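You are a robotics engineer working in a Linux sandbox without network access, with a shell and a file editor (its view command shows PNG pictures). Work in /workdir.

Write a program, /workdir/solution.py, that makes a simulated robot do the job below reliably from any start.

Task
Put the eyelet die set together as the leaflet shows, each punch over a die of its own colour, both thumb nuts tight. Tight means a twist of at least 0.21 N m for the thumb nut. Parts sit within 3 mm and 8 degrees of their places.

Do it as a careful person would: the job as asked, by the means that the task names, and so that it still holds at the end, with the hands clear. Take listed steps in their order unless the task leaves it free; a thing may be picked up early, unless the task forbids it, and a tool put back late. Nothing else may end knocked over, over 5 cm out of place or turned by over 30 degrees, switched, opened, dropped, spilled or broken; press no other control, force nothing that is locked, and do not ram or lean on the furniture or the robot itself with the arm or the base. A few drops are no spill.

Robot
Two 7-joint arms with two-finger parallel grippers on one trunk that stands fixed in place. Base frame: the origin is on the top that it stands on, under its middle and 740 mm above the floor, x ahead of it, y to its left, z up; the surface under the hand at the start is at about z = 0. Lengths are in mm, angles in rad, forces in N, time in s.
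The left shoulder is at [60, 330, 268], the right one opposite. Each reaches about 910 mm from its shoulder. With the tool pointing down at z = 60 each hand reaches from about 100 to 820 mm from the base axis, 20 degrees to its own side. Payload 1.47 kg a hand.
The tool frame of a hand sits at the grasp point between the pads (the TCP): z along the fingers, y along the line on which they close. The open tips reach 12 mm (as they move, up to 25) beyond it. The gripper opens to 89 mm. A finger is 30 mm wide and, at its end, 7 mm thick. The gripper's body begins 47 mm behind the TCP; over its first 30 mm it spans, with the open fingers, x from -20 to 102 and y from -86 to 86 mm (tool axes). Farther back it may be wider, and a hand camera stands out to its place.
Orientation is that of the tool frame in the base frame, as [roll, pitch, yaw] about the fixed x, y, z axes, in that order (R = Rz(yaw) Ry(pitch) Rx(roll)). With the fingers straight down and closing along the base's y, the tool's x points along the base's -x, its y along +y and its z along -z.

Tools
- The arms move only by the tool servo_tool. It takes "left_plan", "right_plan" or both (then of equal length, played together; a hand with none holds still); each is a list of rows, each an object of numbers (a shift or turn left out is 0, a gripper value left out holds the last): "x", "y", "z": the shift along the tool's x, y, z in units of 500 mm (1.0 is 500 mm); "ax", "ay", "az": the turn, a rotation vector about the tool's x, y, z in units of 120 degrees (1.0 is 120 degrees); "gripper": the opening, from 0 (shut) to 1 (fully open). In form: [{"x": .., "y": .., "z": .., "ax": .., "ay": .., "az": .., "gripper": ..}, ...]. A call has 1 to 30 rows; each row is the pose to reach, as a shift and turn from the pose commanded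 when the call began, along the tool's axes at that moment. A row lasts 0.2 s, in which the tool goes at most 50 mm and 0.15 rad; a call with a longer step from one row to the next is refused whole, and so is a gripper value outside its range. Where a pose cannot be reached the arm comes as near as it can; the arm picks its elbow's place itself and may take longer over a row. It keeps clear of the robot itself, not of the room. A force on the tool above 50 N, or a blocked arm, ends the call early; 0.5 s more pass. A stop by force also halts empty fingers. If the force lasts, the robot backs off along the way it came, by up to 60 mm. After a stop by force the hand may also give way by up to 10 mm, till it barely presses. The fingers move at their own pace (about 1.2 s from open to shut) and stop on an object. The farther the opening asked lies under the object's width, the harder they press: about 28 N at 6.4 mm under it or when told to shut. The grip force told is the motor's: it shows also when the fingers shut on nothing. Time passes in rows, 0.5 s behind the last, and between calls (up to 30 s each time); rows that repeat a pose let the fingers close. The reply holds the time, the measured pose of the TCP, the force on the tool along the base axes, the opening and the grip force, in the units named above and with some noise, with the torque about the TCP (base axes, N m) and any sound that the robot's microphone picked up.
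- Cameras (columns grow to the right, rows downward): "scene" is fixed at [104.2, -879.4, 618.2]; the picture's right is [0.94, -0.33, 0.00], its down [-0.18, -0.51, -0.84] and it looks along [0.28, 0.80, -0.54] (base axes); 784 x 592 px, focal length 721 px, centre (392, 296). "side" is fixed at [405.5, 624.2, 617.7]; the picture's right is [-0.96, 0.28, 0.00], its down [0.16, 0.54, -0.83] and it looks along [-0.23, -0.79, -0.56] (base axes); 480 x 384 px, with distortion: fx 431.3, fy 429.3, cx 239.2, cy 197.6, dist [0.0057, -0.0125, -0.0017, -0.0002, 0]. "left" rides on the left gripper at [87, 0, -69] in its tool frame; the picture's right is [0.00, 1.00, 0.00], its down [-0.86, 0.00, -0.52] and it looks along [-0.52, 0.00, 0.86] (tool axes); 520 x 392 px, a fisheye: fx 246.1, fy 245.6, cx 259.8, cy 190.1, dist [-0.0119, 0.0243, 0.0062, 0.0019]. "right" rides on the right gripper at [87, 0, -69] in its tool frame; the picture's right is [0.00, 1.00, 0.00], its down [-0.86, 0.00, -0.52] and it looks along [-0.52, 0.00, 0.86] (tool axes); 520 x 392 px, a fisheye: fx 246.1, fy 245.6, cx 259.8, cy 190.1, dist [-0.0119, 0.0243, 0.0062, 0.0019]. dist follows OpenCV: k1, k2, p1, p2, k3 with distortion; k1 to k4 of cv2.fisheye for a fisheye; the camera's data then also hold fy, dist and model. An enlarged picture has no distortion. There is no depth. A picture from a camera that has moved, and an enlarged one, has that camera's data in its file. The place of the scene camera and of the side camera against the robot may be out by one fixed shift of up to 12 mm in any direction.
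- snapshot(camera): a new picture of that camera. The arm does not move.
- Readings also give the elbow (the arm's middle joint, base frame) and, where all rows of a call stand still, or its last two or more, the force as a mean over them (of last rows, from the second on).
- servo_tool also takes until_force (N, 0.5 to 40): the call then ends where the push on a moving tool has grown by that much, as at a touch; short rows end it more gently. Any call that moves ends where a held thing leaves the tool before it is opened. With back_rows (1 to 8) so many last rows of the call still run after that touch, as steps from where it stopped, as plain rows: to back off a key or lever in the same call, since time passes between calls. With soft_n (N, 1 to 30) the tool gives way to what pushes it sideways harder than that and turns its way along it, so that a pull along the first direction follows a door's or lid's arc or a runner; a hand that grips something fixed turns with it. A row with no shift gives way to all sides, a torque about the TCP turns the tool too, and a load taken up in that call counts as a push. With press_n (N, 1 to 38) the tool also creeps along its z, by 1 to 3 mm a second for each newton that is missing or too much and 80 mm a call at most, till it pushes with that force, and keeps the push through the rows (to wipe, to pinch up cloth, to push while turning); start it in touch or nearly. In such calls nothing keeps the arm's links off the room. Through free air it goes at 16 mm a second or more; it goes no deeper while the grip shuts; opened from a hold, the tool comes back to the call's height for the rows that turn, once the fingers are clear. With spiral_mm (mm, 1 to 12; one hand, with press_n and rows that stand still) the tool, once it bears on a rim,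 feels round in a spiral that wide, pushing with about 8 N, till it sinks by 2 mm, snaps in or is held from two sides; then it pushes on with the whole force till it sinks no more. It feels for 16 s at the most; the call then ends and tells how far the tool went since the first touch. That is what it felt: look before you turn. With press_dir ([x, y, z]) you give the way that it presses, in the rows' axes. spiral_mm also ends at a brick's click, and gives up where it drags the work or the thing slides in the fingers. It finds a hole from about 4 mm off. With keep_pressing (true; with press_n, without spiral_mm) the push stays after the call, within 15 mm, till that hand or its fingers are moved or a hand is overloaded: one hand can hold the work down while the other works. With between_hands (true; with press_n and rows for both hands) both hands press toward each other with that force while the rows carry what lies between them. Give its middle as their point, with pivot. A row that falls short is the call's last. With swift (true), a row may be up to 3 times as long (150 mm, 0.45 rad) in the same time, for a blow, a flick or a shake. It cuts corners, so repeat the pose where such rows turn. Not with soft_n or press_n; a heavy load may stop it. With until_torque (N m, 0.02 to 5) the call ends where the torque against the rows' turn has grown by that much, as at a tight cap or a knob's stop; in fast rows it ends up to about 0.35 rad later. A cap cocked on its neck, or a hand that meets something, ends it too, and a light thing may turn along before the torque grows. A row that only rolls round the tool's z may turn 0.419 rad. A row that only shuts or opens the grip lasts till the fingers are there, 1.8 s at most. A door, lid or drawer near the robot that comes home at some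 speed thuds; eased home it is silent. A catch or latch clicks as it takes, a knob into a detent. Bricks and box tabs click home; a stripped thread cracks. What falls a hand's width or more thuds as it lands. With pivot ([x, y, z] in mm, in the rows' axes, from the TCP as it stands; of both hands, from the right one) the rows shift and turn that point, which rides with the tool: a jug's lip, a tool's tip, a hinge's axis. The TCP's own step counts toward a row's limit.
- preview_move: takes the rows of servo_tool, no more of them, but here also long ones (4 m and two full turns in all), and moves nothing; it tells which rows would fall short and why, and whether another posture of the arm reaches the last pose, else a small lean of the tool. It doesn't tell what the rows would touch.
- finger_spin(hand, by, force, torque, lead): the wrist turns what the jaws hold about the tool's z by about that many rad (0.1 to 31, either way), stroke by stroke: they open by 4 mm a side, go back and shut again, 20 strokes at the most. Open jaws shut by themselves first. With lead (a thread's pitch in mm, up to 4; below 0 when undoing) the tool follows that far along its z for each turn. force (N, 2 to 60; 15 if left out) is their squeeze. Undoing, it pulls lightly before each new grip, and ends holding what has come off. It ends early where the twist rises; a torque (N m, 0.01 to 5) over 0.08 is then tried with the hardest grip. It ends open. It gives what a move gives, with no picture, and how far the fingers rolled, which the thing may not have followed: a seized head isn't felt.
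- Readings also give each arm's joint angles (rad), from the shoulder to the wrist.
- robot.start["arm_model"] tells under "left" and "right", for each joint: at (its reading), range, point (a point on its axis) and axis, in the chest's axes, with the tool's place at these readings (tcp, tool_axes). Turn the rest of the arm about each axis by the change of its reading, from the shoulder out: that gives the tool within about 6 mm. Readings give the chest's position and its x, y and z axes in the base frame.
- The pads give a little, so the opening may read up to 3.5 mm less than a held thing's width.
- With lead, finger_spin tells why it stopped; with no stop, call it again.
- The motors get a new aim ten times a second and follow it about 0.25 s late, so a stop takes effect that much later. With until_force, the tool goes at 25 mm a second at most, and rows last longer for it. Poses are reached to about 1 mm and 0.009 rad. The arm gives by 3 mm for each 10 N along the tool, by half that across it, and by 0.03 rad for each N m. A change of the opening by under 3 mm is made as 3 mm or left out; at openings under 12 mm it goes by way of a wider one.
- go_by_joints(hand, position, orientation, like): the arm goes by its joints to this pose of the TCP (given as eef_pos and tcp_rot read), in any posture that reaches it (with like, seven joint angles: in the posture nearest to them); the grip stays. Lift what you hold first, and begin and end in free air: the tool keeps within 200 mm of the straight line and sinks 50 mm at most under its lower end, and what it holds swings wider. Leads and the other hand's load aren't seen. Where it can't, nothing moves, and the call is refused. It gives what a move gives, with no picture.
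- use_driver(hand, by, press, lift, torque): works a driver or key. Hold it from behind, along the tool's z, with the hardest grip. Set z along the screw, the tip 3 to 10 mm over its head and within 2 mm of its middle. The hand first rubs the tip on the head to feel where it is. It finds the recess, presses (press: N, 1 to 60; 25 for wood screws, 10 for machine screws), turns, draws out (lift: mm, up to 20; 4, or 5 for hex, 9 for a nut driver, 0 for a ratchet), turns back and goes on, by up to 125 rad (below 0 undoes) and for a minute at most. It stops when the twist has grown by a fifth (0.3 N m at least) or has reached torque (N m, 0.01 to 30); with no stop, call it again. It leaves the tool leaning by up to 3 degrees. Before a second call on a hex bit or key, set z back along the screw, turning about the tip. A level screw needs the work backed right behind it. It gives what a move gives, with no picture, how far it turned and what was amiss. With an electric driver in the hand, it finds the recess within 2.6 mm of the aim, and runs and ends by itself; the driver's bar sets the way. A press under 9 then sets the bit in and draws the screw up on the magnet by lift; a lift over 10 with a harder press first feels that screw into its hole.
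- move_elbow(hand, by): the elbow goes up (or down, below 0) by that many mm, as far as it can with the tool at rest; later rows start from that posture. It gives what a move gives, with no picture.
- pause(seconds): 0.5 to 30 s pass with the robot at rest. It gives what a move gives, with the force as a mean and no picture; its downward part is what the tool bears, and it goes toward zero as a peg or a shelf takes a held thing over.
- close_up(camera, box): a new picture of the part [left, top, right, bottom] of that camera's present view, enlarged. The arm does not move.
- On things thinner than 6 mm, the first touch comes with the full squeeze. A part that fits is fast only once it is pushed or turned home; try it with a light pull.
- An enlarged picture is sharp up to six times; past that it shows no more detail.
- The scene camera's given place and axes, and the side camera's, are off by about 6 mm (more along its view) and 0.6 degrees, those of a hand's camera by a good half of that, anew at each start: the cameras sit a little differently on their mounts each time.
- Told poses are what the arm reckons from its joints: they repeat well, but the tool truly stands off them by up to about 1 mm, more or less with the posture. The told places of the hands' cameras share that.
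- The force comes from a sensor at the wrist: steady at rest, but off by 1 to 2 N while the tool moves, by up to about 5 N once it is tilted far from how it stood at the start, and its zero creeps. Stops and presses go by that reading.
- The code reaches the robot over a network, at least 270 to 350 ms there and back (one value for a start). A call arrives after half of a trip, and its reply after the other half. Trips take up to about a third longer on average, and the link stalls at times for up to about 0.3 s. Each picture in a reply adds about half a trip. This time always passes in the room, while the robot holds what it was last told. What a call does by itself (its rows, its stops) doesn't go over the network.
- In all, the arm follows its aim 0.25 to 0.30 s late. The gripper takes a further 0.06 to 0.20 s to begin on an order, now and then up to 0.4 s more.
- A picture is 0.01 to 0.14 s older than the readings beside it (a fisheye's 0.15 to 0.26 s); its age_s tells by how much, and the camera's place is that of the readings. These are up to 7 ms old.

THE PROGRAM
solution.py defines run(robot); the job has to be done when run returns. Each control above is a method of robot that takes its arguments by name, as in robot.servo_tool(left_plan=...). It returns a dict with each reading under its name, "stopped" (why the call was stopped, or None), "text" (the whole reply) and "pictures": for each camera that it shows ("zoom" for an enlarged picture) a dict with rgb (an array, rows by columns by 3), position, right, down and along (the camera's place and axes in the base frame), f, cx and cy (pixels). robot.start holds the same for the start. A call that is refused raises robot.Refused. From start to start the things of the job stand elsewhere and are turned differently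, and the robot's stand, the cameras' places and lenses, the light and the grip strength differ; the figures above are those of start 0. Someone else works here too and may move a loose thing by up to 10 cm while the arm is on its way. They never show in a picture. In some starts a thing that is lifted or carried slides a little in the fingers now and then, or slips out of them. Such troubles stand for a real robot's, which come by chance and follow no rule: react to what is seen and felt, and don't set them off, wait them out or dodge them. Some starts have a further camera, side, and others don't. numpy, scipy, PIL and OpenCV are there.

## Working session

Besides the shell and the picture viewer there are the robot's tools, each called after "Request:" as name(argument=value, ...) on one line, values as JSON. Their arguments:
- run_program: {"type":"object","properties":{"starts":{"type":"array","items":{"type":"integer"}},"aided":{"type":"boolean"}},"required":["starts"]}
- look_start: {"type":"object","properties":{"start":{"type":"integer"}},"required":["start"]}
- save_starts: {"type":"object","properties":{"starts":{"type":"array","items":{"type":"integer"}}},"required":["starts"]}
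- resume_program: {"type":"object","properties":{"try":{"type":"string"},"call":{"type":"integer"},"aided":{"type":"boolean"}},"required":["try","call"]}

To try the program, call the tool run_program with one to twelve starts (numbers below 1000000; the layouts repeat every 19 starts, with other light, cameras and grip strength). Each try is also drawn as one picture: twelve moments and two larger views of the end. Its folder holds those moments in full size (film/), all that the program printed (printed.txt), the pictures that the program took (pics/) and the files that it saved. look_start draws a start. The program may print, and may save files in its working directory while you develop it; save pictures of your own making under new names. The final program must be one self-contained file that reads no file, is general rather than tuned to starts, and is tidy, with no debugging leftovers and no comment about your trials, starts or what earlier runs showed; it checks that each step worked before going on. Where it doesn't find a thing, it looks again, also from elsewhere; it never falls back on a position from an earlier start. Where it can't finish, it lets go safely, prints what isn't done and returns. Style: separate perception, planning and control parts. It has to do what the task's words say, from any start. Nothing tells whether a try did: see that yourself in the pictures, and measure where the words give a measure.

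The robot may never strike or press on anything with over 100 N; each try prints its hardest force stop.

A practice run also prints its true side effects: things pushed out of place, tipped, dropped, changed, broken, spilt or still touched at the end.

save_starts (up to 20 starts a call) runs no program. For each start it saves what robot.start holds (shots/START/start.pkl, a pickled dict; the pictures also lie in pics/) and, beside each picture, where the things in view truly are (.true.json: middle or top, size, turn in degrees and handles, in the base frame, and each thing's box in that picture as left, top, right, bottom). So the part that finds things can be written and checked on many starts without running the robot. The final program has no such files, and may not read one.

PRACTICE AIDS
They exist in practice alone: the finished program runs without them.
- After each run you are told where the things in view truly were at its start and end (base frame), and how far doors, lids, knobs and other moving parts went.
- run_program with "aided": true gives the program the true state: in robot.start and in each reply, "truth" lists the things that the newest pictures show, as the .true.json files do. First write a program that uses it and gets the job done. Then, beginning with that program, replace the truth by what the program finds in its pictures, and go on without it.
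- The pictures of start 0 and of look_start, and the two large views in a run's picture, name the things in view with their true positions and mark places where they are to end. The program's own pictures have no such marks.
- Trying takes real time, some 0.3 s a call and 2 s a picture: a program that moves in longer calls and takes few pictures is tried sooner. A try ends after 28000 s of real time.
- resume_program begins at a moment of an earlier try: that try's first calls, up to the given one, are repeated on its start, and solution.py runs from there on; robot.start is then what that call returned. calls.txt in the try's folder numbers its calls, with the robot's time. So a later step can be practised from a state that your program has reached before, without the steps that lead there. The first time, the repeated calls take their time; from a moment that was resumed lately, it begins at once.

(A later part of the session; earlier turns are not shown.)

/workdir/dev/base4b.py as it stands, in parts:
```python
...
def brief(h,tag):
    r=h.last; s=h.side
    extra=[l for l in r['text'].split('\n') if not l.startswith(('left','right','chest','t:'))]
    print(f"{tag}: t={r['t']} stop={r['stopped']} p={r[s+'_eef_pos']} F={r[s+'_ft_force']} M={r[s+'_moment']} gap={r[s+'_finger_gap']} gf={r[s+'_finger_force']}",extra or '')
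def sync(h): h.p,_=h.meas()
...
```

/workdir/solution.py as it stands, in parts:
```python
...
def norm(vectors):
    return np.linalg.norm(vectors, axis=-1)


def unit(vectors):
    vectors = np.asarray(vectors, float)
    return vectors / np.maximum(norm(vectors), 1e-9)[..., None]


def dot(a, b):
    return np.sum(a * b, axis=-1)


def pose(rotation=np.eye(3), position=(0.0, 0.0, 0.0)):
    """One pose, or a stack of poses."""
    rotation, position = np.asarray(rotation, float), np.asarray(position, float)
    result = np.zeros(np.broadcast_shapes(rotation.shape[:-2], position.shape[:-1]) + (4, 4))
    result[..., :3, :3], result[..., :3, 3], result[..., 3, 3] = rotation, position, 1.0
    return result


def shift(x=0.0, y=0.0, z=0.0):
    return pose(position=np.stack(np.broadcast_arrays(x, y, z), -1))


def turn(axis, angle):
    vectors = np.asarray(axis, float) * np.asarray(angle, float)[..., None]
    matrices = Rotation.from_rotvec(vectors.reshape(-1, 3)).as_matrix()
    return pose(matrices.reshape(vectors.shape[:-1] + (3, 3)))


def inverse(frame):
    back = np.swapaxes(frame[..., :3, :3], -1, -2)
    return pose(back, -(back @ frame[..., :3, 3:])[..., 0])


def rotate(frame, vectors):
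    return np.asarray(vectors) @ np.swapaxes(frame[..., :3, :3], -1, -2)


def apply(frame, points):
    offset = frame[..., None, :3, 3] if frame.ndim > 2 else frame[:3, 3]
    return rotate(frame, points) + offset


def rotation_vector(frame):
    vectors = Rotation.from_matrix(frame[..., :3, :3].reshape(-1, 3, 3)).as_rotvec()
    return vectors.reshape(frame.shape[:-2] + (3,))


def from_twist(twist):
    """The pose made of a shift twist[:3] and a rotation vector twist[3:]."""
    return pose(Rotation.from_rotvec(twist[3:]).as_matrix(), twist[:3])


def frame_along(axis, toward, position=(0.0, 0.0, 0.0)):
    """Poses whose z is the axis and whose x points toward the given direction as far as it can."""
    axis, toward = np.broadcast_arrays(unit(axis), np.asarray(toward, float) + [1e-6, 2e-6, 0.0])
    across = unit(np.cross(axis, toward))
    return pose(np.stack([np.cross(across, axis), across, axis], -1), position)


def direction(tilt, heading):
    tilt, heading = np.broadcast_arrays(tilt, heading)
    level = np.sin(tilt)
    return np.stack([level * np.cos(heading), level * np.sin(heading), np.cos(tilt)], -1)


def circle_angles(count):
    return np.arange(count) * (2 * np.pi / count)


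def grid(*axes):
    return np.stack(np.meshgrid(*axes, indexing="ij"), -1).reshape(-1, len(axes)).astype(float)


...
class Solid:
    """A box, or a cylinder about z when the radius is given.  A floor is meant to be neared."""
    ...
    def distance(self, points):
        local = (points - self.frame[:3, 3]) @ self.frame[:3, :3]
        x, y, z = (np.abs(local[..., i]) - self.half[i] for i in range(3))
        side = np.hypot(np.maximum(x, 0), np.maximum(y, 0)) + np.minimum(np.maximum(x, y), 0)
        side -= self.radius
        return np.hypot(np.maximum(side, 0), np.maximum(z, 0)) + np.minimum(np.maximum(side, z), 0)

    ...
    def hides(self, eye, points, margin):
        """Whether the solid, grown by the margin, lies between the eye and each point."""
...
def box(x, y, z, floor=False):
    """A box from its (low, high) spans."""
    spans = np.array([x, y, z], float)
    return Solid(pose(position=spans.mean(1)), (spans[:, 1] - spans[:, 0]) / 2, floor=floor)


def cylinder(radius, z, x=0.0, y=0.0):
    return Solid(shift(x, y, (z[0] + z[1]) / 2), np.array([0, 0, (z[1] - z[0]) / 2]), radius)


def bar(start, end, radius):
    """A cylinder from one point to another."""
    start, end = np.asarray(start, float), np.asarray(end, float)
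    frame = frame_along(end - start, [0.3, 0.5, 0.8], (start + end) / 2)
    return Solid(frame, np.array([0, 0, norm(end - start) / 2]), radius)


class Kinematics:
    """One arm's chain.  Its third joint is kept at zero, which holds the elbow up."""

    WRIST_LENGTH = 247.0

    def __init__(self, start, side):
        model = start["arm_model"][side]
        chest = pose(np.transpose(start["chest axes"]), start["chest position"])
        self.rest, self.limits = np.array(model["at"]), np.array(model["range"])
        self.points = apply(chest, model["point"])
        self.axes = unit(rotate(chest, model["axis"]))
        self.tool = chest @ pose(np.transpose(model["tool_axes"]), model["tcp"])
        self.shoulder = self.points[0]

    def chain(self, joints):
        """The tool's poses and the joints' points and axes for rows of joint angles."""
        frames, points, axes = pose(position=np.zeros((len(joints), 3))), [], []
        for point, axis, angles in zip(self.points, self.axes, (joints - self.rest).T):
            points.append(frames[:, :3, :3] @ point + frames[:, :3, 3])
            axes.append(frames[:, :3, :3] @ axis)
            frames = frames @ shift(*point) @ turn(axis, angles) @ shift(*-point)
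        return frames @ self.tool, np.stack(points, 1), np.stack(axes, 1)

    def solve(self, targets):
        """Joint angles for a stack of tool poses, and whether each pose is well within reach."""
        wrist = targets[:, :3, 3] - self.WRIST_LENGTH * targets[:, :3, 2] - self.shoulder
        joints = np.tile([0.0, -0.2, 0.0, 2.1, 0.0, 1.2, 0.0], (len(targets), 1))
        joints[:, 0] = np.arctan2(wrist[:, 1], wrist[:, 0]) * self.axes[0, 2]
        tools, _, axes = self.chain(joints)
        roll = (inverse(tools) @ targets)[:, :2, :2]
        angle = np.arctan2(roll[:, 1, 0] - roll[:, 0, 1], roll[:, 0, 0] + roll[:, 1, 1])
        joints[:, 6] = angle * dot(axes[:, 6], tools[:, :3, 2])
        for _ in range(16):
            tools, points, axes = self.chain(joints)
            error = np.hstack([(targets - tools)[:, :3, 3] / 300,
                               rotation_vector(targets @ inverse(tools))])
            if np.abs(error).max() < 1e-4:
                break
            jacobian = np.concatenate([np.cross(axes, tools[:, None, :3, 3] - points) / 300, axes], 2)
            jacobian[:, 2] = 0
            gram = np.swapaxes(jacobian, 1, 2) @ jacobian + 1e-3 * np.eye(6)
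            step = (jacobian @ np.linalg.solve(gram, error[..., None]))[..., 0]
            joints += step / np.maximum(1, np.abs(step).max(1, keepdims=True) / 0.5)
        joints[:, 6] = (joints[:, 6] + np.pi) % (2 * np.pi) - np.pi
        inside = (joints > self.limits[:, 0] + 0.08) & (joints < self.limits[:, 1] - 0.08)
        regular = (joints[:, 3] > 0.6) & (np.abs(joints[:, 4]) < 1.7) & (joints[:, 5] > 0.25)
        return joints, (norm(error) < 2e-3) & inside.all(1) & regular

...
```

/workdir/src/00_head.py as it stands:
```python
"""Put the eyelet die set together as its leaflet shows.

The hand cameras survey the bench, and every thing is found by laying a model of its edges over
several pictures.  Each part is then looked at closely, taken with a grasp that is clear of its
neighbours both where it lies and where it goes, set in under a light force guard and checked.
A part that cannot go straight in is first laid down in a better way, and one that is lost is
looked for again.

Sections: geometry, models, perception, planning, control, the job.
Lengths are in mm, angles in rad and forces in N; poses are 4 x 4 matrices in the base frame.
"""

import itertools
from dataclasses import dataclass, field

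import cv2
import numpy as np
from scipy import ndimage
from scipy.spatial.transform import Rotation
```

```bash
mkdir -p /workdir/build && cd /workdir && cat > src/25_robot_model.py <<'E'
CAMERA_TILT = 0.543
CAMERA = shift(87, 0, -69) @ turn(Y, -CAMERA_TILT) @ turn(Z, np.pi / 2)
FULL_GAP = 88.0
PAD_HALF_WIDTH, PAD_LENGTH = 16.0, 41.0


def tip_reach(gap):
    """How far the finger tips stand beyond the grasp point; the fingers swing on 55 mm links."""
    return np.sqrt(55.0 ** 2 - (gap / 2 - 9) ** 2) - 30


def finger_solids(gap):
    tip, face = tip_reach(gap), gap / 2
    solids = []
    for side in (-1, 1):
        pad, back = np.sort(side * (face + np.array([[0, 6.5], [6.5, 17]])))
        solids.append(box((-PAD_HALF_WIDTH, PAD_HALF_WIDTH), pad, (tip - PAD_LENGTH, tip)))
        solids.append(box((-9, 9), back, (tip - 55, tip - 8)))
    return solids


def hand_spheres(gap):
    """Rows of x, y, z and radius that cover the gripper and its camera in the tool frame."""
    tip, face = tip_reach(gap), gap / 2
    joint = np.array([0, face + 10.5, tip - 47.5])
    knuckle = [0, np.interp(gap, [0, 27, 45, 88], [47, 61, 68, 81]),
               np.interp(gap, [0, 27, 45, 88], [-45, -51, -56, -75])]
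    inner_link = np.linspace(joint, [0, 15, -60], 3)[:, None] + np.outer([-9, 0, 9], X)
    mirrored = [
        (grid([-16, -8, 0, 8, 16], [face, face + 6.5], [tip]), 0.0),
        (grid(np.linspace(-13, 13, 5), [face + 3.25], tip - np.array([3.25, 10, 18, 27, 37])), 3.25),
        (grid([-4, 4], [face + 9.5], tip - np.arange(12, 45, 8)), 4.5),
        (inner_link.reshape(-1, 3), 7.0),
        (np.linspace(joint, knuckle, 4)[1:], 8.5),
        (np.linspace(knuckle, [0, 45, -92], 3)[1:], 10.0),
        (grid([-11, 3, 17], [8, 25, 42], [-59]), 12.5),
        (grid([1], [0.1, 24], [-84, -108]), 32.0),
        (grid([0], [16], [-132, -156]), 38.0),
        (grid([-48], [9], [-91, -103, -115]), 12.0),
        (np.array([[81, 7, -80], [95, 7, -75], [105, 7, -90], [91, 7, -97]]), 9.0),
    ]
    central = [
        (np.linspace([38, 0, -128], [80, 0, -96], 4), 15.0),
        (grid([0], [0], [-180, -210, -240]), 45.0),
        (np.array([[0, -42, -175]]), 17.0),
    ]
    parts = mirrored + [(points * [1, -1, 1], radius) for points, radius in mirrored] + central
    spheres = np.vstack([np.c_[points, np.full(len(points), radius)] for points, radius in parts])
    spheres[:, 3] += 0.03 * np.clip(-20 - spheres[:, 2], 0, 200)
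    return spheres


TABLE = box((-60, 900), (-1200, 1200), (-100, 0), floor=True)
TRUNK = [
    cylinder(48, (0, 100)),
    box((-115, 80), (-26, 26), (95, 124)),
    bar((15, 0, 120), (-60, 0, 700), 26),
    *(cylinder(radius, z, 60, y) for y in (-330, 330) for radius, z in ((66, (0, 14)), (52, (0, 330)))),
]
E
cat > src/40_kinematics.py <<'E'
# ======================================================================================
# Planning
# ======================================================================================

class Kinematics:
    """One arm's chain.  Its third joint is kept at zero, which holds the elbow up."""

    WRIST_LENGTH = 247.0
    LIMIT_MARGIN = np.array([0.1, 0.1, 0.1, 0.01, 0.1, 0.1, 0.1])

    def __init__(self, start, side):
        model = start["arm_model"][side]
        chest = pose(np.transpose(start["chest axes"]), start["chest position"])
        self.rest, self.limits = np.array(model["at"]), np.array(model["range"])
        self.points = apply(chest, model["point"])
        self.axes = unit(rotate(chest, model["axis"]))
        self.tool = chest @ pose(np.transpose(model["tool_axes"]), model["tcp"])
        self.shoulder = self.points[0]

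    def chain(self, joints):
        """The tool's poses and the joints' points and axes for rows of joint angles."""
        frames, points, axes = pose(position=np.zeros((len(joints), 3))), [], []
        for point, axis, angles in zip(self.points, self.axes, (joints - self.rest).T):
            points.append(frames[:, :3, :3] @ point + frames[:, :3, 3])
            axes.append(frames[:, :3, :3] @ axis)
            frames = frames @ shift(*point) @ turn(axis, angles) @ shift(*-point)
        return frames @ self.tool, np.stack(points, 1), np.stack(axes, 1)

    def solve(self, targets):
        """Joint angles for a stack of tool poses, and whether each pose is well within reach."""
        wrist = targets[:, :3, 3] - self.WRIST_LENGTH * targets[:, :3, 2] - self.shoulder
        joints = np.tile([0.0, -0.2, 0.0, 2.1, 0.0, 1.2, 0.0], (len(targets), 1))
        joints[:, 0] = np.arctan2(wrist[:, 1], wrist[:, 0]) * self.axes[0, 2]
        tools, _, axes = self.chain(joints)
        roll = (inverse(tools) @ targets)[:, :2, :2]
        angle = np.arctan2(roll[:, 1, 0] - roll[:, 0, 1], roll[:, 0, 0] + roll[:, 1, 1])
        joints[:, 6] = angle * dot(axes[:, 6], tools[:, :3, 2])
        for _ in range(16):
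            tools, points, axes = self.chain(joints)
            error = np.hstack([(targets - tools)[:, :3, 3] / 300,
                               rotation_vector(targets @ inverse(tools))])
            if np.abs(error).max() < 1e-4:
                break
            levers = np.cross(axes, tools[:, None, :3, 3] - points) / 300
            jacobian = np.concatenate([levers, axes], 2)
            jacobian[:, 2] = 0
            gram = np.swapaxes(jacobian, 1, 2) @ jacobian + 1e-3 * np.eye(6)
            step = (jacobian @ np.linalg.solve(gram, error[..., None]))[..., 0]
            joints += step / np.maximum(1, np.abs(step).max(1, keepdims=True) / 0.5)
        joints[:, 6] = (joints[:, 6] + np.pi) % (2 * np.pi) - np.pi
        low, high = self.limits[:, 0] + self.LIMIT_MARGIN, self.limits[:, 1] - self.LIMIT_MARGIN
        inside = ((joints > low) & (joints < high)).all(1) & (np.abs(joints[:, 0]) < 2.2)
        regular = (joints[:, 3] > 0.6) & (np.abs(joints[:, 4]) < 1.7) & (joints[:, 5] > 0.25)
        return joints, (norm(error) < 2e-3) & inside & regular
E
cat > dev/build.py <<'E'
"""python3 dev/build.py [main.py]  -> solution.py (dev build when a main is given)"""
import sys,glob
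parts=[open(f).read().strip('\n') for f in sorted(glob.glob('/workdir/src/*.py'))]
lib='\n\n\n'.join(parts)+'\n'
open('/workdir/build/lib.py','w').write(lib)
if len(sys.argv)>1 and sys.argv[1]=='lib': sys.exit()
out=lib
for f in sys.argv[1:]: out+='\n\n'+open(f).read()
open('/workdir/solution.py','w').write(out)
compile(out,'solution.py','exec')
print(len(out.splitlines()),'lines')
E
python3 dev/build.py lib && python3 - <<'E'
import sys; sys.path.insert(0,'build')
from lib import *
import pickle
np.set_printoptions(suppress=True,precision=3,linewidth=200)
print(CAMERA, len(hand_spheres(88)))
s=pickle.load(open('shots/4/start.pkl','rb'))
k=Kinematics(s,'right')
for z in (30,100,190,300):
    for sx in (1,-1):
        r=np.arange(60,900,10.); T=pose(np.diag([sx,-sx,-1.]),np.c_[60+r,-330+0*r,z+0*r])@turn(Z,0.5)
        q,ok=k.solve(T); print(z,sx,r[ok][[0,-1]],q[ok][0],q[ok][-1])
E
```

```text
[[  0.     -0.856  -0.517  87.   ]
 [  1.      0.      0.      0.   ]
 [  0.     -0.517   0.856 -69.   ]
 [  0.      0.      0.      1.   ]] 170
30 1 [220. 720.] [-0.    -0.4    0.     3.124  0.001  0.417  0.5  ] [-0.     1.248  0.     0.644  0.     1.25   0.5  ]
30 -1 [220. 720.] [-0.    -0.399  0.     3.124  0.     0.417 -2.642] [-0.     1.248  0.     0.644 -0.     1.25  -2.642]
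100 1 [190. 710.] [-0.001 -0.97   0.     3.143  0.     0.968  0.5  ] [-0.     1.079  0.     0.753  0.     1.31   0.5  ]
100 -1 [190. 710.] [-0.    -0.97   0.     3.143  0.     0.968 -2.642] [-0.     1.079  0.     0.752 -0.     1.31  -2.642]
190 1 [ 60. 690.] [-0.001 -1.902  0.     3.039  0.     2.004  0.499] [-0.     0.915  0.     0.788  0.     1.438  0.5  ]
190 -1 [ 60. 690.] [-0.    -1.902  0.     3.039  0.     2.004 -2.642] [-0.     0.915  0.     0.788 -0.     1.439 -2.642]
300 1 [ 60. 650.] [-0.001 -1.542  0.     2.666  0.     2.017  0.499] [-0.001  0.743  0.     0.766  0.     1.632  0.5  ]
300 -1 [ 60. 650.] [-0.001 -1.542  0.     2.666  0.     2.017 -2.642] [-0.     0.743  0.     0.766 -0.     1.632 -2.642]
```

```bash
cd /workdir && cat > src/41_routes.py <<'E'
class Body:
    """Spheres that move as one, bundled so that far bundles can be skipped."""

    RANGE = 60.0
    FLOOR_ALLOWANCE = 1.5

    def __init__(self, spheres):
        self.spheres = spheres
        labels = np.unique(np.round(spheres[:, :3] / 50), axis=0, return_inverse=True)[1].ravel()
        groups = [spheres[labels == label] for label in range(labels.max() + 1)]
        self.bundles = np.stack([np.resize(group[first:first + 12], (12, 4))
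                                 for group in groups for first in range(0, len(group), 12)])
        self.centres = self.bundles[..., :3].mean(1)
        spread = norm(self.bundles[..., :3] - self.centres[:, None])
        self.extents = (spread + self.bundles[..., 3]).max(1)

    def clearance(self, frames, solids, enough=RANGE):
        """The free distance to the solids in each of the frames, counted up to what is enough."""
        centres = apply(frames, self.centres)
        least = np.full(len(frames), float(enough))
        for solid in solids:
            near = solid.distance(centres) - self.extents < least[:, None]
            frame, bundle = np.nonzero(near & (least[:, None] > 0))
            spheres = self.bundles[bundle]
            gaps = solid.distance(apply(frames[frame], spheres[..., :3])) - spheres[..., 3]
            np.minimum.at(least, frame, gaps.min(1) + self.FLOOR_ALLOWANCE * solid.floor)
        return least


@functools.lru_cache(maxsize=None)
def hand_body(gap):
    return Body(hand_spheres(gap))


def forearm_clearance(arm, joints, solids):
    _, points, _ = arm.kinematics.chain(joints)
    spheres = np.concatenate([np.linspace(points[:, 3], points[:, 4], 6, axis=1)[:, 1:],
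                              points[:, 6:] + 0.5 * (points[:, 4:5] - points[:, 6:])], 1)
    return np.min([solid.distance(spheres).min(1) for solid in solids], 0) - 50


def reachable(arm, tools, solids):
    """Joint angles for the tool poses, and whether the arm gets there with its forearm clear."""
    if not len(tools):
        return np.zeros((0, 7)), np.zeros(0, bool)
    joints, ok = arm.kinematics.solve(tools)
    return joints, ok & (forearm_clearance(arm, joints, solids) > 8)


def effort(joints, other):
    """About how many seconds it takes to go from one posture to another."""
    return norm((joints - other) * [2.0, 1.5, 0.0, 1.5, 1.0, 1.0, 1.0])


def raised(tool, height):
    return shift(z=max(0.0, height - tool[2, 3])) @ tool


@dataclass
class Route:
    postures: np.ndarray
    tools: np.ndarray
    clearance: float


def plan_route(arm, goal, body, solids, margin=12.0):
    """A clear way through joint space to the goal: straight, higher up, or by the bench's middle."""
    hub = frame_along(-Z, goal[:3, 0], (330, 0.5 * goal[1, 3], 280))
    detours = [[]] + [[raised(arm.pose, height), raised(goal, height)] for height in (170, 240, 320)]
    detours += [[raised(arm.pose, out), hub, raised(goal, back)] for out in (0, 240) for back in (0, 240)]
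    ends = body.clearance(np.stack([arm.pose, goal]), solids).min()
    for detour in detours:
        joints, ok = arm.kinematics.solve(np.stack(detour + [goal]))
        if detour:
            joints[0, 6] += 2 * np.pi * np.round((arm.joints[6] - joints[0, 6]) / (2 * np.pi))
        if not ok[bool(detour):].all() or norm(arm.kinematics.chain(joints)[0][0, :3, 3]
                                               - (detour + [goal])[0][:3, 3]) > 5:
            continue
        postures = np.vstack([arm.joints, joints])
        steps = np.vstack([np.linspace(a, b, int(np.abs(b - a).max() / 0.03) + 2)[1:]
                           for a, b in zip(postures, postures[1:])])
        tools = arm.kinematics.chain(steps)[0]
        free = body.clearance(tools, solids).min()
        if free > min(margin, ends - 2) and forearm_clearance(arm, steps, solids).min() > -5:
            tools[-1] = goal
            return Route(postures[1:], tools, free)
    return None


def camera_poses(target, distance, tilts):
    """Tool poses that show the target above the fingers, and the directions they look from."""
    sights = np.vstack([direction(tilt, circle_angles(8 if tilt else 1)) for tilt in tilts])
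    sights = np.repeat(sights, 16, axis=0)
    rolls = direction(np.pi / 2, np.resize(circle_angles(16), len(sights)))
    eyes = frame_along(-sights, rolls, target + distance * sights)
    return eyes @ inverse(shift(*CAMERA[:3, 3]) @ turn(Y, -0.245)), sights


def plan_looks(arm, target, distance, count, solids, varied=False):
    """Tool poses for pictures of the target from well separated directions, in a handy order.

    Varied pictures also differ in the turn of the hand.
    """
    tools, sights = camera_poses(target, distance, (0.0, 0.24, 0.48, 0.7))
    eyes = target + distance * sights
    usable = hand_body(FULL_GAP).clearance(tools, solids + [HEADROOM], 25) > 20
    for solid in solids:
        if not solid.floor and solid.distance(target) > 12:
            usable &= ~solid.hides(target, eyes, 8.0)
    tools, sights = tools[usable], sights[usable]
    joints, usable = reachable(arm, tools, solids)
    slant = np.arccos(sights[:, 2])
    cost = 6 * slant if count == 1 else 8 * np.maximum(slant - 0.5, 0)
    chosen, posture = [], arm.joints
    while len(chosen) < count and usable.any():
        best = np.argmin(np.where(usable, cost + effort(joints, posture), np.inf))
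        chosen.append(tools[best])
        posture = joints[best]
        usable &= sights @ sights[best] < np.cos(0.44)
        if varied:
            usable &= np.abs(joints[:, 6] - posture[6]) > 0.9
    return chosen
E
cat >> src/25_robot_model.py <<'E'
HEADROOM = box((-60, 900), (-1200, 1200), (-100, 110), floor=True)
E
sed -i 's/^import itertools$/import functools\nimport itertools/' src/00_head.py
cat > src/50_arm.py <<'E'
# ======================================================================================
# Control
# ======================================================================================

class Setback(Exception):
    """A step did not go as planned; the job takes a new look and tries again."""


def between(start, end, step, step_angle):
    """Poses on the straight way from start to end, without the start."""
    change = inverse(start) @ end
    twist = np.r_[change[:3, 3], rotation_vector(change)]
    count = int(max(norm(twist[:3]) / step, norm(twist[3:]) / step_angle)) + 1
    return [start @ from_twist(twist * (index + 1) / count) for index in range(count)]


def thinned(start, tools, step, step_angle):
    """As few of the finely spaced poses as keep each step within the limits."""
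    kept = [start]
    for tool, following in zip(tools, tools[1:]):
        change = inverse(kept[-1]) @ following
        if norm(change[:3, 3]) > step or norm(rotation_vector(change)) > step_angle:
            kept.append(tool)
    return kept[1:] + [tools[-1]]


class Arm:
    """One arm with its gripper and its camera."""

    STEP, STEP_ANGLE, ROWS = 45.0, 0.14, 30

    def __init__(self, robot, side):
        self.robot, self.side = robot, side
        self.kinematics = Kinematics(robot.start, side)
        outward = np.sign(self.kinematics.shoulder[1])
        self.park = frame_along(-Z, [1, outward, 0], (270, 560 * outward, 330))
        self.mount = np.eye(4)
        self.read(robot.start)

    def read(self, reply):
        def value(name):
            return np.array(reply[f"{self.side}_{name}"], float)

        self.pose = pose(Rotation.from_euler("xyz", value("tcp_rot")).as_matrix(), value("eef_pos"))
        self.joints, self.gap = value("joint angles"), float(value("finger_gap"))
        self.force, self.moment = value("ft_force"), value("moment")
        return reply["stopped"]

    def play(self, tools, gap=None, **options):
        """One row for each pose.  Returns why the motion stopped early, or None."""
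        for first in range(0, len(tools), self.ROWS):
            changes = inverse(self.pose) @ np.stack(tools[first:first + self.ROWS])
            numbers = np.hstack([changes[:, :3, 3] / 500, rotation_vector(changes) / (2 * np.pi / 3)])
            rows = [dict(zip(("x", "y", "z", "ax", "ay", "az"), row)) for row in numbers.tolist()]
            if gap is not None:
                rows[0]["gripper"] = float(np.clip(gap / 88.7, 0, 1))
            stopped = self.read(self.robot.servo_tool(**{f"{self.side}_plan": rows}, **options))
            if stopped:
                return stopped
        return None

    def move(self, *targets, step=STEP, **options):
        """Go in straight lines through the targets."""
        stops = (self.pose,) + targets
        tools = [tool for start, end in zip(stops, targets)
                 for tool in between(start, end, step, self.STEP_ANGLE)]
        return self.play(tools, **options)

    def set_gap(self, gap):
        self.play([self.pose], gap=gap)

    def follow(self, route, gap=None):
        """Go along a planned route."""
        turning = np.abs(route.postures[-1] - self.joints)[[2, 6]] > (0.4, 1.2)
        if gap is not None and turning.any() and route.clearance > 50 and len(route.postures) == 1:
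            try:
                self.read(self.robot.go_by_joints(
                    hand=self.side, position=route.tools[-1, :3, 3].tolist(),
                    orientation=Rotation.from_matrix(route.tools[-1, :3, :3]).as_euler("xyz").tolist(),
                    like=route.postures[-1].tolist()))
                return self.move(route.tools[-1], gap=gap)
            except self.robot.Refused:
                pass
        tools = list(route.tools)
        while tools:
            stops = thinned(self.pose, tools, self.STEP - 5, self.STEP_ANGLE - 0.01)[:self.ROWS - 4]
            stopped = self.move(*stops, gap=gap)
            if stopped:
                return stopped
            tools = tools[[tool is stops[-1] for tool in tools].index(True) + 1:]
        return None

    def picture(self, target, half_width):
        """An enlarged picture of the space around the target."""
        lens = self.robot.start["pictures"][self.side]
        sight = apply(inverse(self.pose @ CAMERA), target)
        angle = np.arctan2(norm(sight[:2]), sight[2])
        middle = np.array([lens["cx"], lens["cy"]]) + lens["f"] * angle * unit(sight[:2])
        half = lens["f"] * np.arctan2(half_width, norm(sight))
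        size = np.array(lens["rgb"].shape[1::-1])
        middle = np.clip(middle, half, size - half)
        reply = self.robot.close_up(camera=self.side, box=[*(middle - half), *(middle + half)])
        self.read(reply)
        return reply["pictures"]["zoom"]
E
cat > dev/rec.py <<'E'
import pickle, time, traceback
class Recorder:
    def __init__(self, robot):
        self._r = robot; self.start = robot.start; self.Refused = robot.Refused; self.log = []
    def __getattr__(self, name):
        f = getattr(self._r, name)
        def call(**kw):
            try:
                r = f(**kw)
            except self.Refused as e:
                self.log.append((name, kw, ('refused', str(e)))); print('REFUSED', name, str(e)[:300]); raise
            c = dict(r); c['pictures'] = {k: {a: b for a, b in v.items() if a != 'rgb'} for k, v in (r.get('pictures') or {}).items()}
            self.log.append((name, kw, c)); self.t = r.get('t', getattr(self, 't', 0) if 't' in self.__dict__ else 0)
            return r
        return call
    def save(self, extra=None):
        s = dict(self.start); s['pictures'] = {k: {a: b for a, b in v.items() if a != 'rgb'} for k, v in (s.get('pictures') or {}).items()}
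        pickle.dump(dict(start=s, log=self.log, extra=extra), open('rec.pkl', 'wb'))
E
cat > dev/main_survey.py <<'E'
def go(arm, goal, solids):
    route = plan_route(arm, goal, hand_body(FULL_GAP), solids + [HEADROOM])
    if route is None:
        print('no route', arm.side, goal[:3, 3].round()); return False
    s = arm.follow(route, gap=88.7)
    err = norm(arm.pose[:3, 3] - goal[:3, 3])
    if s or err > 2 or abs(arm.joints[2]) > 0.6: print('go', arm.side, goal[:3, 3].round(), s, round(err, 1), arm.joints.round(2), route.postures[-1].round(2))
    return not s
def run(robot):
    robot = Recorder(robot); tags = []
    try:
        arms = {s: Arm(robot, s) for s in ('right', 'left')}
        wedge = Solid(shift(490, 0, 0) @ turn(Y, np.pi / 6) @ shift(100, 0, 156), np.array([100, 900, 156.]))
        solids = [TABLE, *TRUNK, wedge]
        shoe = [t for t in robot.start['truth'] if t['name'] == 'die shoe'] if isinstance(robot.start['truth'], list) else []
        go(arms['left'], arms['left'].park, solids)
        for side, ys in (('right', (20, -110, -240, -370, -500)), ('left', (410, 280, 150))):
            arm = arms[side]
            for i, x in enumerate((490, 300, 110)):
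                for y in ys[::(-1) ** i]:
                    target = np.array([x, y, 0.])
                    looks = plan_looks(arm, target, 380, 1, solids)
                    if not looks: print('no look', x, y); continue
                    if go(arm, looks[0], solids):
                        arm.picture(target, 165); tags.append(('survey', side, target))
                        shoe += [t for t in robot.log[-1][2].get('truth', []) if t['name'] == 'die shoe']
            print(side, 'survey done', robot.t)
            if shoe:
                target = np.array([*shoe[0]['centre'][:2], 30.])
                for T in plan_looks(arm, target, 300, 5, solids, varied=True):
                    if go(arm, T, solids): arm.picture(target, 122); tags.append(('calib', side, target))
            target = np.array([40, 0, 60.])
            for T in plan_looks(arm, target, 330, 2, solids):
                if go(arm, T, solids): arm.picture(target, 130); tags.append(('mast', side, target))
            go(arm, arm.park, solids)
            print(side, 'done', robot.t)
    except Exception:
        traceback.print_exc(file=__import__('sys').stdout)
    finally:
        robot.save(tags)
E
python3 dev/build.py dev/rec.py dev/main_survey.py && cat > dev/fake.py <<'E'
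"""a kinematic stand-in for the robot, to shake out the code offline"""
import pickle, numpy as np
from scipy.spatial.transform import Rotation
class Fake:
    class Refused(Exception): pass
    def __init__(s, n, S):
        s.S=S; s.start=pickle.load(open(f'/workdir/shots/{n}/start.pkl','rb')); s.start['truth']=[dict(name='die shoe',centre=[321,-100,60])]
        s.st={k:v for k,v in s.start.items() if k not in('pictures','arm_model')}; s.k={d:S.Kinematics(s.start,d) for d in('left','right')}
    def set(s,d,T):
        s.st[d+'_eef_pos']=T[:3,3].tolist(); s.st[d+'_tcp_rot']=Rotation.from_matrix(T[:3,:3]).as_euler('xyz').tolist()
        s.st[d+'_joint angles']=s.k[d].solve(T[None])[0][0].tolist()
    def servo_tool(s,**kw):
        S=s.S
        for d in('left','right'):
            if d+'_plan' in kw:
                rows=kw[d+'_plan']; assert 1<=len(rows)<=30
                T0=S.pose(Rotation.from_euler('xyz',s.st[d+'_tcp_rot']).as_matrix(),s.st[d+'_eef_pos']); P=T0
                for r in rows:
                    T=T0@S.from_twist(np.array([r['x']*500,r['y']*500,r['z']*500,r['ax']*2.0944,r['ay']*2.0944,r['az']*2.0944]))
                    D=S.inverse(P)@T; assert S.norm(D[:3,3])<=50 and S.norm(S.rotation_vector(D))<=.15; P=T
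                s.set(d,P); s.st['t']+=.2*len(rows)+.9
        return dict(s.st)
    def go_by_joints(s,hand,position,orientation,like):
        s.set(hand,s.S.pose(Rotation.from_euler('xyz',orientation).as_matrix(),position)); s.st['t']+=3; return dict(s.st)
    def close_up(s,camera,box):
        s.st['t']+=.5; return dict(s.st,pictures=dict(zoom={}))
E
cd /tmp && time python3 - <<'E'
import sys; sys.path[:0]=['/workdir','/workdir/dev']
import solution as S, fake, pickle, numpy as np
np.set_printoptions(suppress=True,precision=2,linewidth=200)
S.run(fake.Fake(0,S))
d=pickle.load(open('rec.pkl','rb'))
pics=[l for l in d['log'] if l[0]=='close_up']
for t,l in zip(d['extra'],pics):
    r=l[2]; print(t[0],t[1],t[2],np.array(r[t[1]+'_eef_pos']).round(),np.array(r[t[1]+'_joint angles']),round(r['t']),np.round(l[1]['box']))
E
```

```text
568 lines
right survey done 40.900000000000006
right done 65.20000000000002
no route left [173. 325. 290.]
left survey done 93.90000000000003
left done 120.10000000000001
survey right [490.  20.   0.] [516. -43. 292.] [ 0.46  0.18  0.    1.65  0.25  1.3  -1.57] 8 [159.  16. 361. 218.]
survey right [ 490. -110.    0.] [ 516. -173.  292.] [ 0.22  0.04  0.    1.82  0.25  1.33 -1.81] 10 [159.  16. 361. 218.]
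survey right [ 490. -240.    0.] [ 516. -303.  292.] [-0.05  0.    0.    1.85  0.22  1.4  -2.07] 12 [159.  16. 361. 218.]
survey right [ 490. -370.    0.] [ 516. -433.  292.] [-0.32  0.09  0.    1.74  0.19  1.48 -2.31] 15 [159.  16. 361. 218.]
survey right [ 490. -500.    0.] [ 490. -568.  292.] [-0.6   0.15  0.    1.66  0.2   1.47 -2.21] 17 [159.  16. 361. 218.]
survey right [ 300. -500.    0.] [ 326. -563.  292.] [-0.78 -0.23  0.    2.08  0.09  1.53 -2.76] 19 [159.  16. 361. 218.]
survey right [ 300. -370.    0.] [ 326. -433.  292.] [-0.5  -0.51  0.    2.31  0.15  1.53 -2.48] 22 [159.  16. 361. 218.]
survey right [ 300. -240.    0.] [ 326. -303.  292.] [-0.09 -0.65  0.    2.42  0.22  1.49 -2.09] 24 [159.  16. 361. 218.]
survey right [ 300. -110.    0.] [ 326. -173.  292.] [ 0.35 -0.6   0.    2.41  0.25  1.35 -1.67] 26 [159.  16. 361. 218.]
survey right [300.  20.   0.] [326. -43. 292.] [ 0.7  -0.36  0.    2.25  0.25  1.19 -1.35] 28 [159.  16. 361. 218.]
survey right [110.  20.   0.] [173.  -6. 292.] [ 1.08 -0.46  0.    2.31  0.25  1.33 -1.74] 31 [159.  16. 361. 218.]
survey right [ 110. -110.    0.] [ 178. -110.  292.] [ 0.89 -0.68  0.    2.43  0.19  1.55 -2.27] 33 [159.  16. 361. 218.]
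survey right [ 110. -240.    0.] [ 173. -214.  292.] [ 0.69 -0.92  0.    2.54  0.07  1.76 -2.84] 35 [159.  16. 361. 218.]
survey right [ 110. -370.    0.] [ 173. -276.  278.] [ 0.68 -0.93  0.    2.59 -0.11  1.87 -2.83] 37 [159.  16. 361. 218.]
survey right [ 110. -500.    0.] [ 207. -499.  284.] [-0.64 -0.66  0.    2.44 -0.19  1.65 -2.95] 41 [159.  16. 361. 218.]
calib right [ 321. -100.   30.] [ 350. -252.  190.] [-0.21 -0.38  0.    2.62  0.69  1.28 -2.58] 44 [165.  22. 355. 212.]
calib right [ 321. -100.   30.] [ 371. -168.  236.] [ 0.29 -0.29  0.    2.32  0.32  1.29 -1.37] 49 [165.  22. 355. 212.]
calib right [ 321. -100.   30.] [292. -57. 246.] [ 1.01 -0.26  0.    2.25 -0.23  1.33 -0.08] 53 [165.  22. 355. 212.]
calib right [ 321. -100.   30.] [ 210. -127.  221.] [ 1.27 -1.12  0.    2.95 -0.46  1.11  1.02] 57 [165.  22. 355. 212.]
calib right [ 321. -100.   30.] [ 209. -136.  219.] [ 1.27 -1.41  0.    3.1  -0.48  1.09  2.93] 61 [165.  22. 355. 212.]
survey left [490. 410.   0.] [422. 410. 292.] [-0.25 -0.56  0.    2.44  0.07  1.02 -0.28] 68 [159.  16. 361. 218.]
survey left [490. 280.   0.] [427. 306. 292.] [ 0.02 -0.56  0.    2.44  0.1   1.04 -0.42] 70 [159.  16. 361. 218.]
survey left [490. 150.   0.] [442. 198. 292.] [ 0.27 -0.42  0.    2.33  0.14  1.02 -0.57] 73 [159.  16. 361. 218.]
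survey left [300. 150.   0.] [274. 213. 292.] [ 0.33 -1.01  0.    2.66  0.19  1.34 -0.88] 75 [159.  16. 361. 218.]
survey left [300. 280.   0.] [237. 306. 292.] [ 0.01 -1.36  0.    2.76  0.09  1.51 -0.37] 78 [159.  16. 361. 218.]
survey left [300. 410.   0.] [237. 384. 292.] [-0.25 -1.35  0.    2.76 -0.03  1.48  0.14] 82 [159.  16. 361. 218.]
survey left [110. 410.   0.] [135. 398. 298.] [-0.49 -1.37  0.    2.66 -0.09  1.89  0.66] 85 [159.  16. 361. 218.]
survey left [110. 150.   0.] [136. 213. 292.] [ 0.53 -1.37  0.    2.72  0.25  1.75 -1.38] 94 [159.  16. 361. 218.]
calib left [ 321. -100.   30.] [321.  16. 220.] [ 0.75 -0.4   0.    2.58  0.56  0.7  -1.21] 97 [165.  22. 355. 212.]
calib left [ 321. -100.   30.] [333. -74. 251.] [ 0.94  0.04  0.    1.93  0.1   1.17 -0.28] 100 [165.  22. 355. 212.]
calib left [ 321. -100.   30.] [ 204. -121.  218.] [ 1.49  0.1   0.    2.01 -0.56  1.22  0.89] 103 [165.  22. 355. 212.]
calib left [ 321. -100.   30.] [321. -15. 236.] [ 0.81 -0.34  0.    2.48  0.48  0.72  2.06] 111 [165.  22. 355. 212.]
calib left [ 321. -100.   30.] [285.  12. 219.] [ 0.94 -0.6   0.    2.84  0.32  0.35 -2.41] 116 [165.  22. 355. 212.]
real	0m1.316s
user	0m1.386s
sys	0m0.057s
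```

```bash
cd /workdir && python3 - <<'E'
import re
p='src/41_routes.py'; s=open(p).read()
s=s.replace("""    cost = 6 * slant if count == 1 else 8 * np.maximum(slant - 0.5, 0)
""","""    cost = 6 * slant if count == 1 else 8 * np.maximum(slant - 0.5, 0)
    cost += strain(joints)
""")
s=s.replace('''def raised(tool, height):''','''def strain(joints):
    """A cost, like seconds, for postures that are folded up, stretched out or rolled to the end."""
    folded = np.maximum(-0.9 - joints[:, 1], 0) + np.maximum(joints[:, 3] - 2.9, 0)
    stretched = np.maximum(1.0 - joints[:, 3], 0)
    return 10 * (folded + stretched) + 3 * np.maximum(np.abs(joints[:, 6]) - 2.3, 0)


def raised(tool, height):''')
open(p,'w').write(s)
E
python3 dev/build.py dev/rec.py dev/main_survey.py
```

```text
576 lines
```

Request:
run_program(starts=[0,1,2,3], aided=true)

```text
start 0: the program ran to its end; ended at 8 s after 4 calls; force stops 0; side effects: none; picture: runs/019_start0/film.png
truly, at the start (base frame, mm): die shoe middle [450.0, -140.0, 60.0], turned 98.0 degrees; eyelet die middle [334.0, -169.0, 13.0], turned 76.0 degrees; eyelet punch middle [460.0, 109.0, 7.0], turned -173.0 degrees; eyelet die middle [267.0, -112.0, 13.0], turned -117.0 degrees; eyelet punch middle [218.0, 187.0, 7.0], turned 11.0 degrees; hook die middle [300.0, -52.0, 11.0], turned 175.0 degrees; hook punch middle [159.0, -117.0, 22.0], turned 124.0 degrees; hook die middle [295.0, -235.0, 11.0], turned -29.0 degrees; hook punch middle [290.0, -11.0, 31.0], turned -87.0 degrees; die spring middle [420.0, 157.0, 31.0], turned 75.0 degrees; nylon collar middle [507.0, 84.0, 5.0], turned 79.0 degrees; die spring middle [329.0, -106.0, 22.0], turned 6.0 degrees; nylon collar middle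 [166.0, 116.0, 5.0], turned -137.0 degrees; punch holder middle [351.0, -315.0, 28.0], turned -168.0 degrees; striker plate middle [366.0, -388.0, 25.0], turned -168.0 degrees; edge fence middle [378.0, -449.0, 29.0], turned -168.0 degrees
truly, at the end (base frame, mm): die shoe middle [450.0, -140.0, 60.0], turned 98.0 degrees; eyelet die middle [334.0, -169.0, 13.0], turned 76.0 degrees; eyelet punch middle [460.0, 109.0, 7.0], turned -173.0 degrees; eyelet die middle [267.0, -112.0, 13.0], turned -117.0 degrees; eyelet punch middle [218.0, 187.0, 7.0], turned 11.0 degrees; hook die middle [300.0, -52.0, 11.0], turned 175.0 degrees; hook punch middle [159.0, -117.0, 22.0], turned 124.0 degrees; hook die middle [295.0, -235.0, 11.0], turned -29.0 degrees; hook punch middle [290.0, -11.0, 31.0], turned -87.0 degrees; die spring middle [420.0, 157.0, 31.0], turned 75.0 degrees; nylon collar middle [507.0, 84.0, 5.0], turned 79.0 degrees; die spring middle [329.0, -106.0, 22.0], turned 6.0 degrees; nylon collar middle [166.0, 116.0, 5.0], turned -137.0 degrees; punch holder middle [351.0, -315.0, 28.0], turned -168.0 degrees; striker plate middle [366.0, -388.0, 25.0], turned -168.0 degrees; edge fence middle [378.0, -449.0, 29.0], turned -168.0 degrees
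Traceback (most recent call last):
  File "solution.py", line 561, in run
    arm.picture(target, 165); tags.append(('survey', side, target))
    ~~~~~~~~~~~^^^^^^^^^^^^^
  File "solution.py", line 513, in picture
    self.read(reply)
    ~~~~~~~~~^^^^^^^
  File "solution.py", line 454, in read
    self.pose = pose(Rotation.from_euler("xyz", value("tcp_rot")).as_matrix(), value("eef_pos"))
                                                ~~~~~^^^^^^^^^^^
  File "solution.py", line 452, in value
    return np.array(reply[f"{self.side}_{name}"], float)
                    ~~~~~^^^^^^^^^^^^^^^^^^^^^^^
KeyError: 'right_tcp_rot'

start 1: the program ran to its end; ended at 9 s after 5 calls; force stops 0; side effects: none; picture: runs/019_start1/film.png
truly, at the start (base frame, mm): die shoe middle [310.0, -188.0, 60.0], turned -84.0 degrees; eyelet die middle [80.0, 25.0, 13.0], turned -100.0 degrees; eyelet punch middle [368.0, 31.0, 16.0], turned 175.0 degrees; eyelet die middle [105.0, -18.0, 13.0], turned 99.0 degrees; eyelet punch middle [346.0, 75.0, 16.0], turned -4.0 degrees; hook die middle [285.0, 81.0, 20.0], turned -12.0 degrees; hook punch middle [208.0, -237.0, 22.0], turned 142.0 degrees; hook die middle [111.0, -75.0, 11.0], turned -23.0 degrees; hook punch middle [173.0, 150.0, 22.0], turned -148.0 degrees; die spring middle [207.0, -95.0, 22.0], turned 24.0 degrees; nylon collar middle [338.0, 133.0, 11.0], turned 109.0 degrees; die spring middle [506.0, 38.0, 22.0], turned 163.0 degrees; nylon collar middle [442.0, -234.0, 5.0], turned 131.0 degrees; punch holder middle [344.0, -386.0, 28.0], turned 180.0 degrees; striker plate middle [344.0, -460.0, 25.0], turned 180.0 degrees; edge fence middle [343.0, -522.0, 29.0], turned 180.0 degrees
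truly, at the end (base frame, mm): die shoe middle [310.0, -188.0, 60.0], turned -84.0 degrees; eyelet die middle [80.0, 25.0, 13.0], turned -100.0 degrees; eyelet punch middle [368.0, 31.0, 16.0], turned 175.0 degrees; eyelet die middle [105.0, -18.0, 13.0], turned 99.0 degrees; eyelet punch middle [346.0, 75.0, 16.0], turned -4.0 degrees; hook die middle [285.0, 81.0, 20.0], turned -12.0 degrees; hook punch middle [208.0, -237.0, 22.0], turned 142.0 degrees; hook die middle [111.0, -75.0, 11.0], turned -23.0 degrees; hook punch middle [173.0, 150.0, 22.0], turned -148.0 degrees; die spring middle [207.0, -95.0, 22.0], turned 24.0 degrees; nylon collar middle [338.0, 133.0, 11.0], turned 109.0 degrees; die spring middle [506.0, 38.0, 22.0], turned 163.0 degrees; nylon collar middle [442.0, -234.0, 5.0], turned 131.0 degrees; punch holder middle [344.0, -386.0, 28.0], turned 180.0 degrees; striker plate middle [344.0, -460.0, 25.0], turned 180.0 degrees; edge fence middle [343.0, -522.0, 29.0], turned 180.0 degrees
Traceback (most recent call last):
  File "solution.py", line 561, in run
    arm.picture(target, 165); tags.append(('survey', side, target))
    ~~~~~~~~~~~^^^^^^^^^^^^^
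  File "solution.py", line 513, in picture
    self.read(reply)
    ~~~~~~~~~^^^^^^^
  File "solution.py", line 454, in read
    self.pose = pose(Rotation.from_euler("xyz", value("tcp_rot")).as_matrix(), value("eef_pos"))
                                                ~~~~~^^^^^^^^^^^
  File "solution.py", line 452, in value
    return np.array(reply[f"{self.side}_{name}"], float)
                    ~~~~~^^^^^^^^^^^^^^^^^^^^^^^
KeyError: 'right_tcp_rot'

start 2: the program ran to its end; ended at 9 s after 5 calls; force stops 0; side effects: none; picture: runs/019_start2/film.png
truly, at the start (base frame, mm): die shoe middle [138.0, -165.0, 60.0], turned -27.0 degrees; eyelet die middle [114.0, 164.0, 13.0], turned 136.0 degrees; eyelet punch middle [170.0, 199.0, 7.0], turned -78.0 degrees; eyelet die middle [474.0, 80.0, 13.0], turned -44.0 degrees; eyelet punch middle [160.0, -28.0, 7.0], turned 78.0 degrees; hook die middle [378.0, -261.0, 11.0], turned -56.0 degrees; hook punch middle [381.0, 53.0, 31.0], turned -61.0 degrees; hook die middle [315.0, 22.0, 20.0], turned -64.0 degrees; hook punch middle [116.0, 77.0, 22.0], turned 72.0 degrees; die spring middle [71.0, 53.0, 22.0], turned -178.0 degrees; nylon collar middle [396.0, 108.0, 14.0], turned 160.0 degrees; die spring middle [291.0, 216.0, 22.0], turned 179.0 degrees; nylon collar middle [446.0, 167.0, 5.0], turned -73.0 degrees; punch holder middle [309.0, -349.0, 28.0], turned -166.0 degrees; striker plate middle [328.0, -420.0, 25.0], turned -166.0 degrees; edge fence middle [343.0, -481.0, 29.0], turned -166.0 degrees
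truly, at the end (base frame, mm): die shoe middle [138.0, -165.0, 60.0], turned -27.0 degrees; eyelet die middle [114.0, 164.0, 13.0], turned 136.0 degrees; eyelet punch middle [170.0, 199.0, 7.0], turned -78.0 degrees; eyelet die middle [474.0, 80.0, 13.0], turned -44.0 degrees; eyelet punch middle [160.0, -28.0, 7.0], turned 78.0 degrees; hook die middle [378.0, -261.0, 11.0], turned -56.0 degrees; hook punch middle [381.0, 53.0, 31.0], turned -61.0 degrees; hook die middle [315.0, 22.0, 20.0], turned -64.0 degrees; hook punch middle [116.0, 77.0, 22.0], turned 72.0 degrees; die spring middle [71.0, 53.0, 22.0], turned -178.0 degrees; nylon collar middle [396.0, 108.0, 14.0], turned 160.0 degrees; die spring middle [291.0, 216.0, 22.0], turned 179.0 degrees; nylon collar middle [446.0, 167.0, 5.0], turned -73.0 degrees; punch holder middle [309.0, -349.0, 28.0], turned -166.0 degrees; striker plate middle [328.0, -420.0, 25.0], turned -166.0 degrees; edge fence middle [343.0, -481.0, 29.0], turned -166.0 degrees
Traceback (most recent call last):
  File "solution.py", line 561, in run
    arm.picture(target, 165); tags.append(('survey', side, target))
    ~~~~~~~~~~~^^^^^^^^^^^^^
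  File "solution.py", line 513, in picture
    self.read(reply)
    ~~~~~~~~~^^^^^^^
  File "solution.py", line 454, in read
    self.pose = pose(Rotation.from_euler("xyz", value("tcp_rot")).as_matrix(), value("eef_pos"))
                                                ~~~~~^^^^^^^^^^^
  File "solution.py", line 452, in value
    return np.array(reply[f"{self.side}_{name}"], float)
                    ~~~~~^^^^^^^^^^^^^^^^^^^^^^^
KeyError: 'right_tcp_rot'

start 3: the program ran to its end; ended at 10 s after 5 calls; force stops 0; side effects: none; picture: runs/019_start3/film.png
truly, at the start (base frame, mm): die shoe middle [291.0, -216.0, 60.0], turned -85.0 degrees; eyelet die middle [120.0, 114.0, 13.0], turned -100.0 degrees; eyelet punch middle [440.0, 4.0, 7.0], turned 44.0 degrees; eyelet die middle [396.0, -167.0, 13.0], turned 158.0 degrees; eyelet punch middle [165.0, 7.0, 7.0], turned -15.0 degrees; hook die middle [170.0, -294.0, 11.0], turned -3.0 degrees; hook punch middle [514.0, 70.0, 22.0], turned -31.0 degrees; hook die middle [93.0, -119.0, 11.0], turned 152.0 degrees; hook punch middle [402.0, -255.0, 22.0], turned -174.0 degrees; die spring middle [108.0, 174.0, 22.0], turned 87.0 degrees; nylon collar middle [45.0, -172.0, 5.0], turned -158.0 degrees; die spring middle [310.0, -28.0, 31.0], turned 157.0 degrees; nylon collar middle [140.0, -91.0, 5.0], turned -88.0 degrees; punch holder middle [307.0, -364.0, 28.0], turned 179.0 degrees; striker plate middle [306.0, -438.0, 25.0], turned 179.0 degrees; edge fence middle [305.0, -500.0, 29.0], turned 179.0 degrees
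truly, at the end (base frame, mm): die shoe middle [291.0, -216.0, 60.0], turned -85.0 degrees; eyelet die middle [120.0, 114.0, 13.0], turned -100.0 degrees; eyelet punch middle [440.0, 4.0, 7.0], turned 44.0 degrees; eyelet die middle [396.0, -167.0, 13.0], turned 158.0 degrees; eyelet punch middle [165.0, 7.0, 7.0], turned -15.0 degrees; hook die middle [170.0, -294.0, 11.0], turned -3.0 degrees; hook punch middle [514.0, 70.0, 22.0], turned -31.0 degrees; hook die middle [93.0, -119.0, 11.0], turned 152.0 degrees; hook punch middle [402.0, -255.0, 22.0], turned -174.0 degrees; die spring middle [108.0, 174.0, 22.0], turned 87.0 degrees; nylon collar middle [45.0, -172.0, 5.0], turned -158.0 degrees; die spring middle [310.0, -28.0, 31.0], turned 157.0 degrees; nylon collar middle [140.0, -91.0, 5.0], turned -88.0 degrees; punch holder middle [307.0, -364.0, 28.0], turned 179.0 degrees; striker plate middle [306.0, -438.0, 25.0], turned 179.0 degrees; edge fence middle [305.0, -500.0, 29.0], turned 179.0 degrees
Traceback (most recent call last):
  File "solution.py", line 561, in run
    arm.picture(target, 165); tags.append(('survey', side, target))
    ~~~~~~~~~~~^^^^^^^^^^^^^
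  File "solution.py", line 513, in picture
    self.read(reply)
    ~~~~~~~~~^^^^^^^
  File "solution.py", line 454, in read
    self.pose = pose(Rotation.from_euler("xyz", value("tcp_rot")).as_matrix(), value("eef_pos"))
                                                ~~~~~^^^^^^^^^^^
  File "solution.py", line 452, in value
    return np.array(reply[f"{self.side}_{name}"], float)
                    ~~~~~^^^^^^^^^^^^^^^^^^^^^^^
KeyError: 'right_tcp_rot'
```

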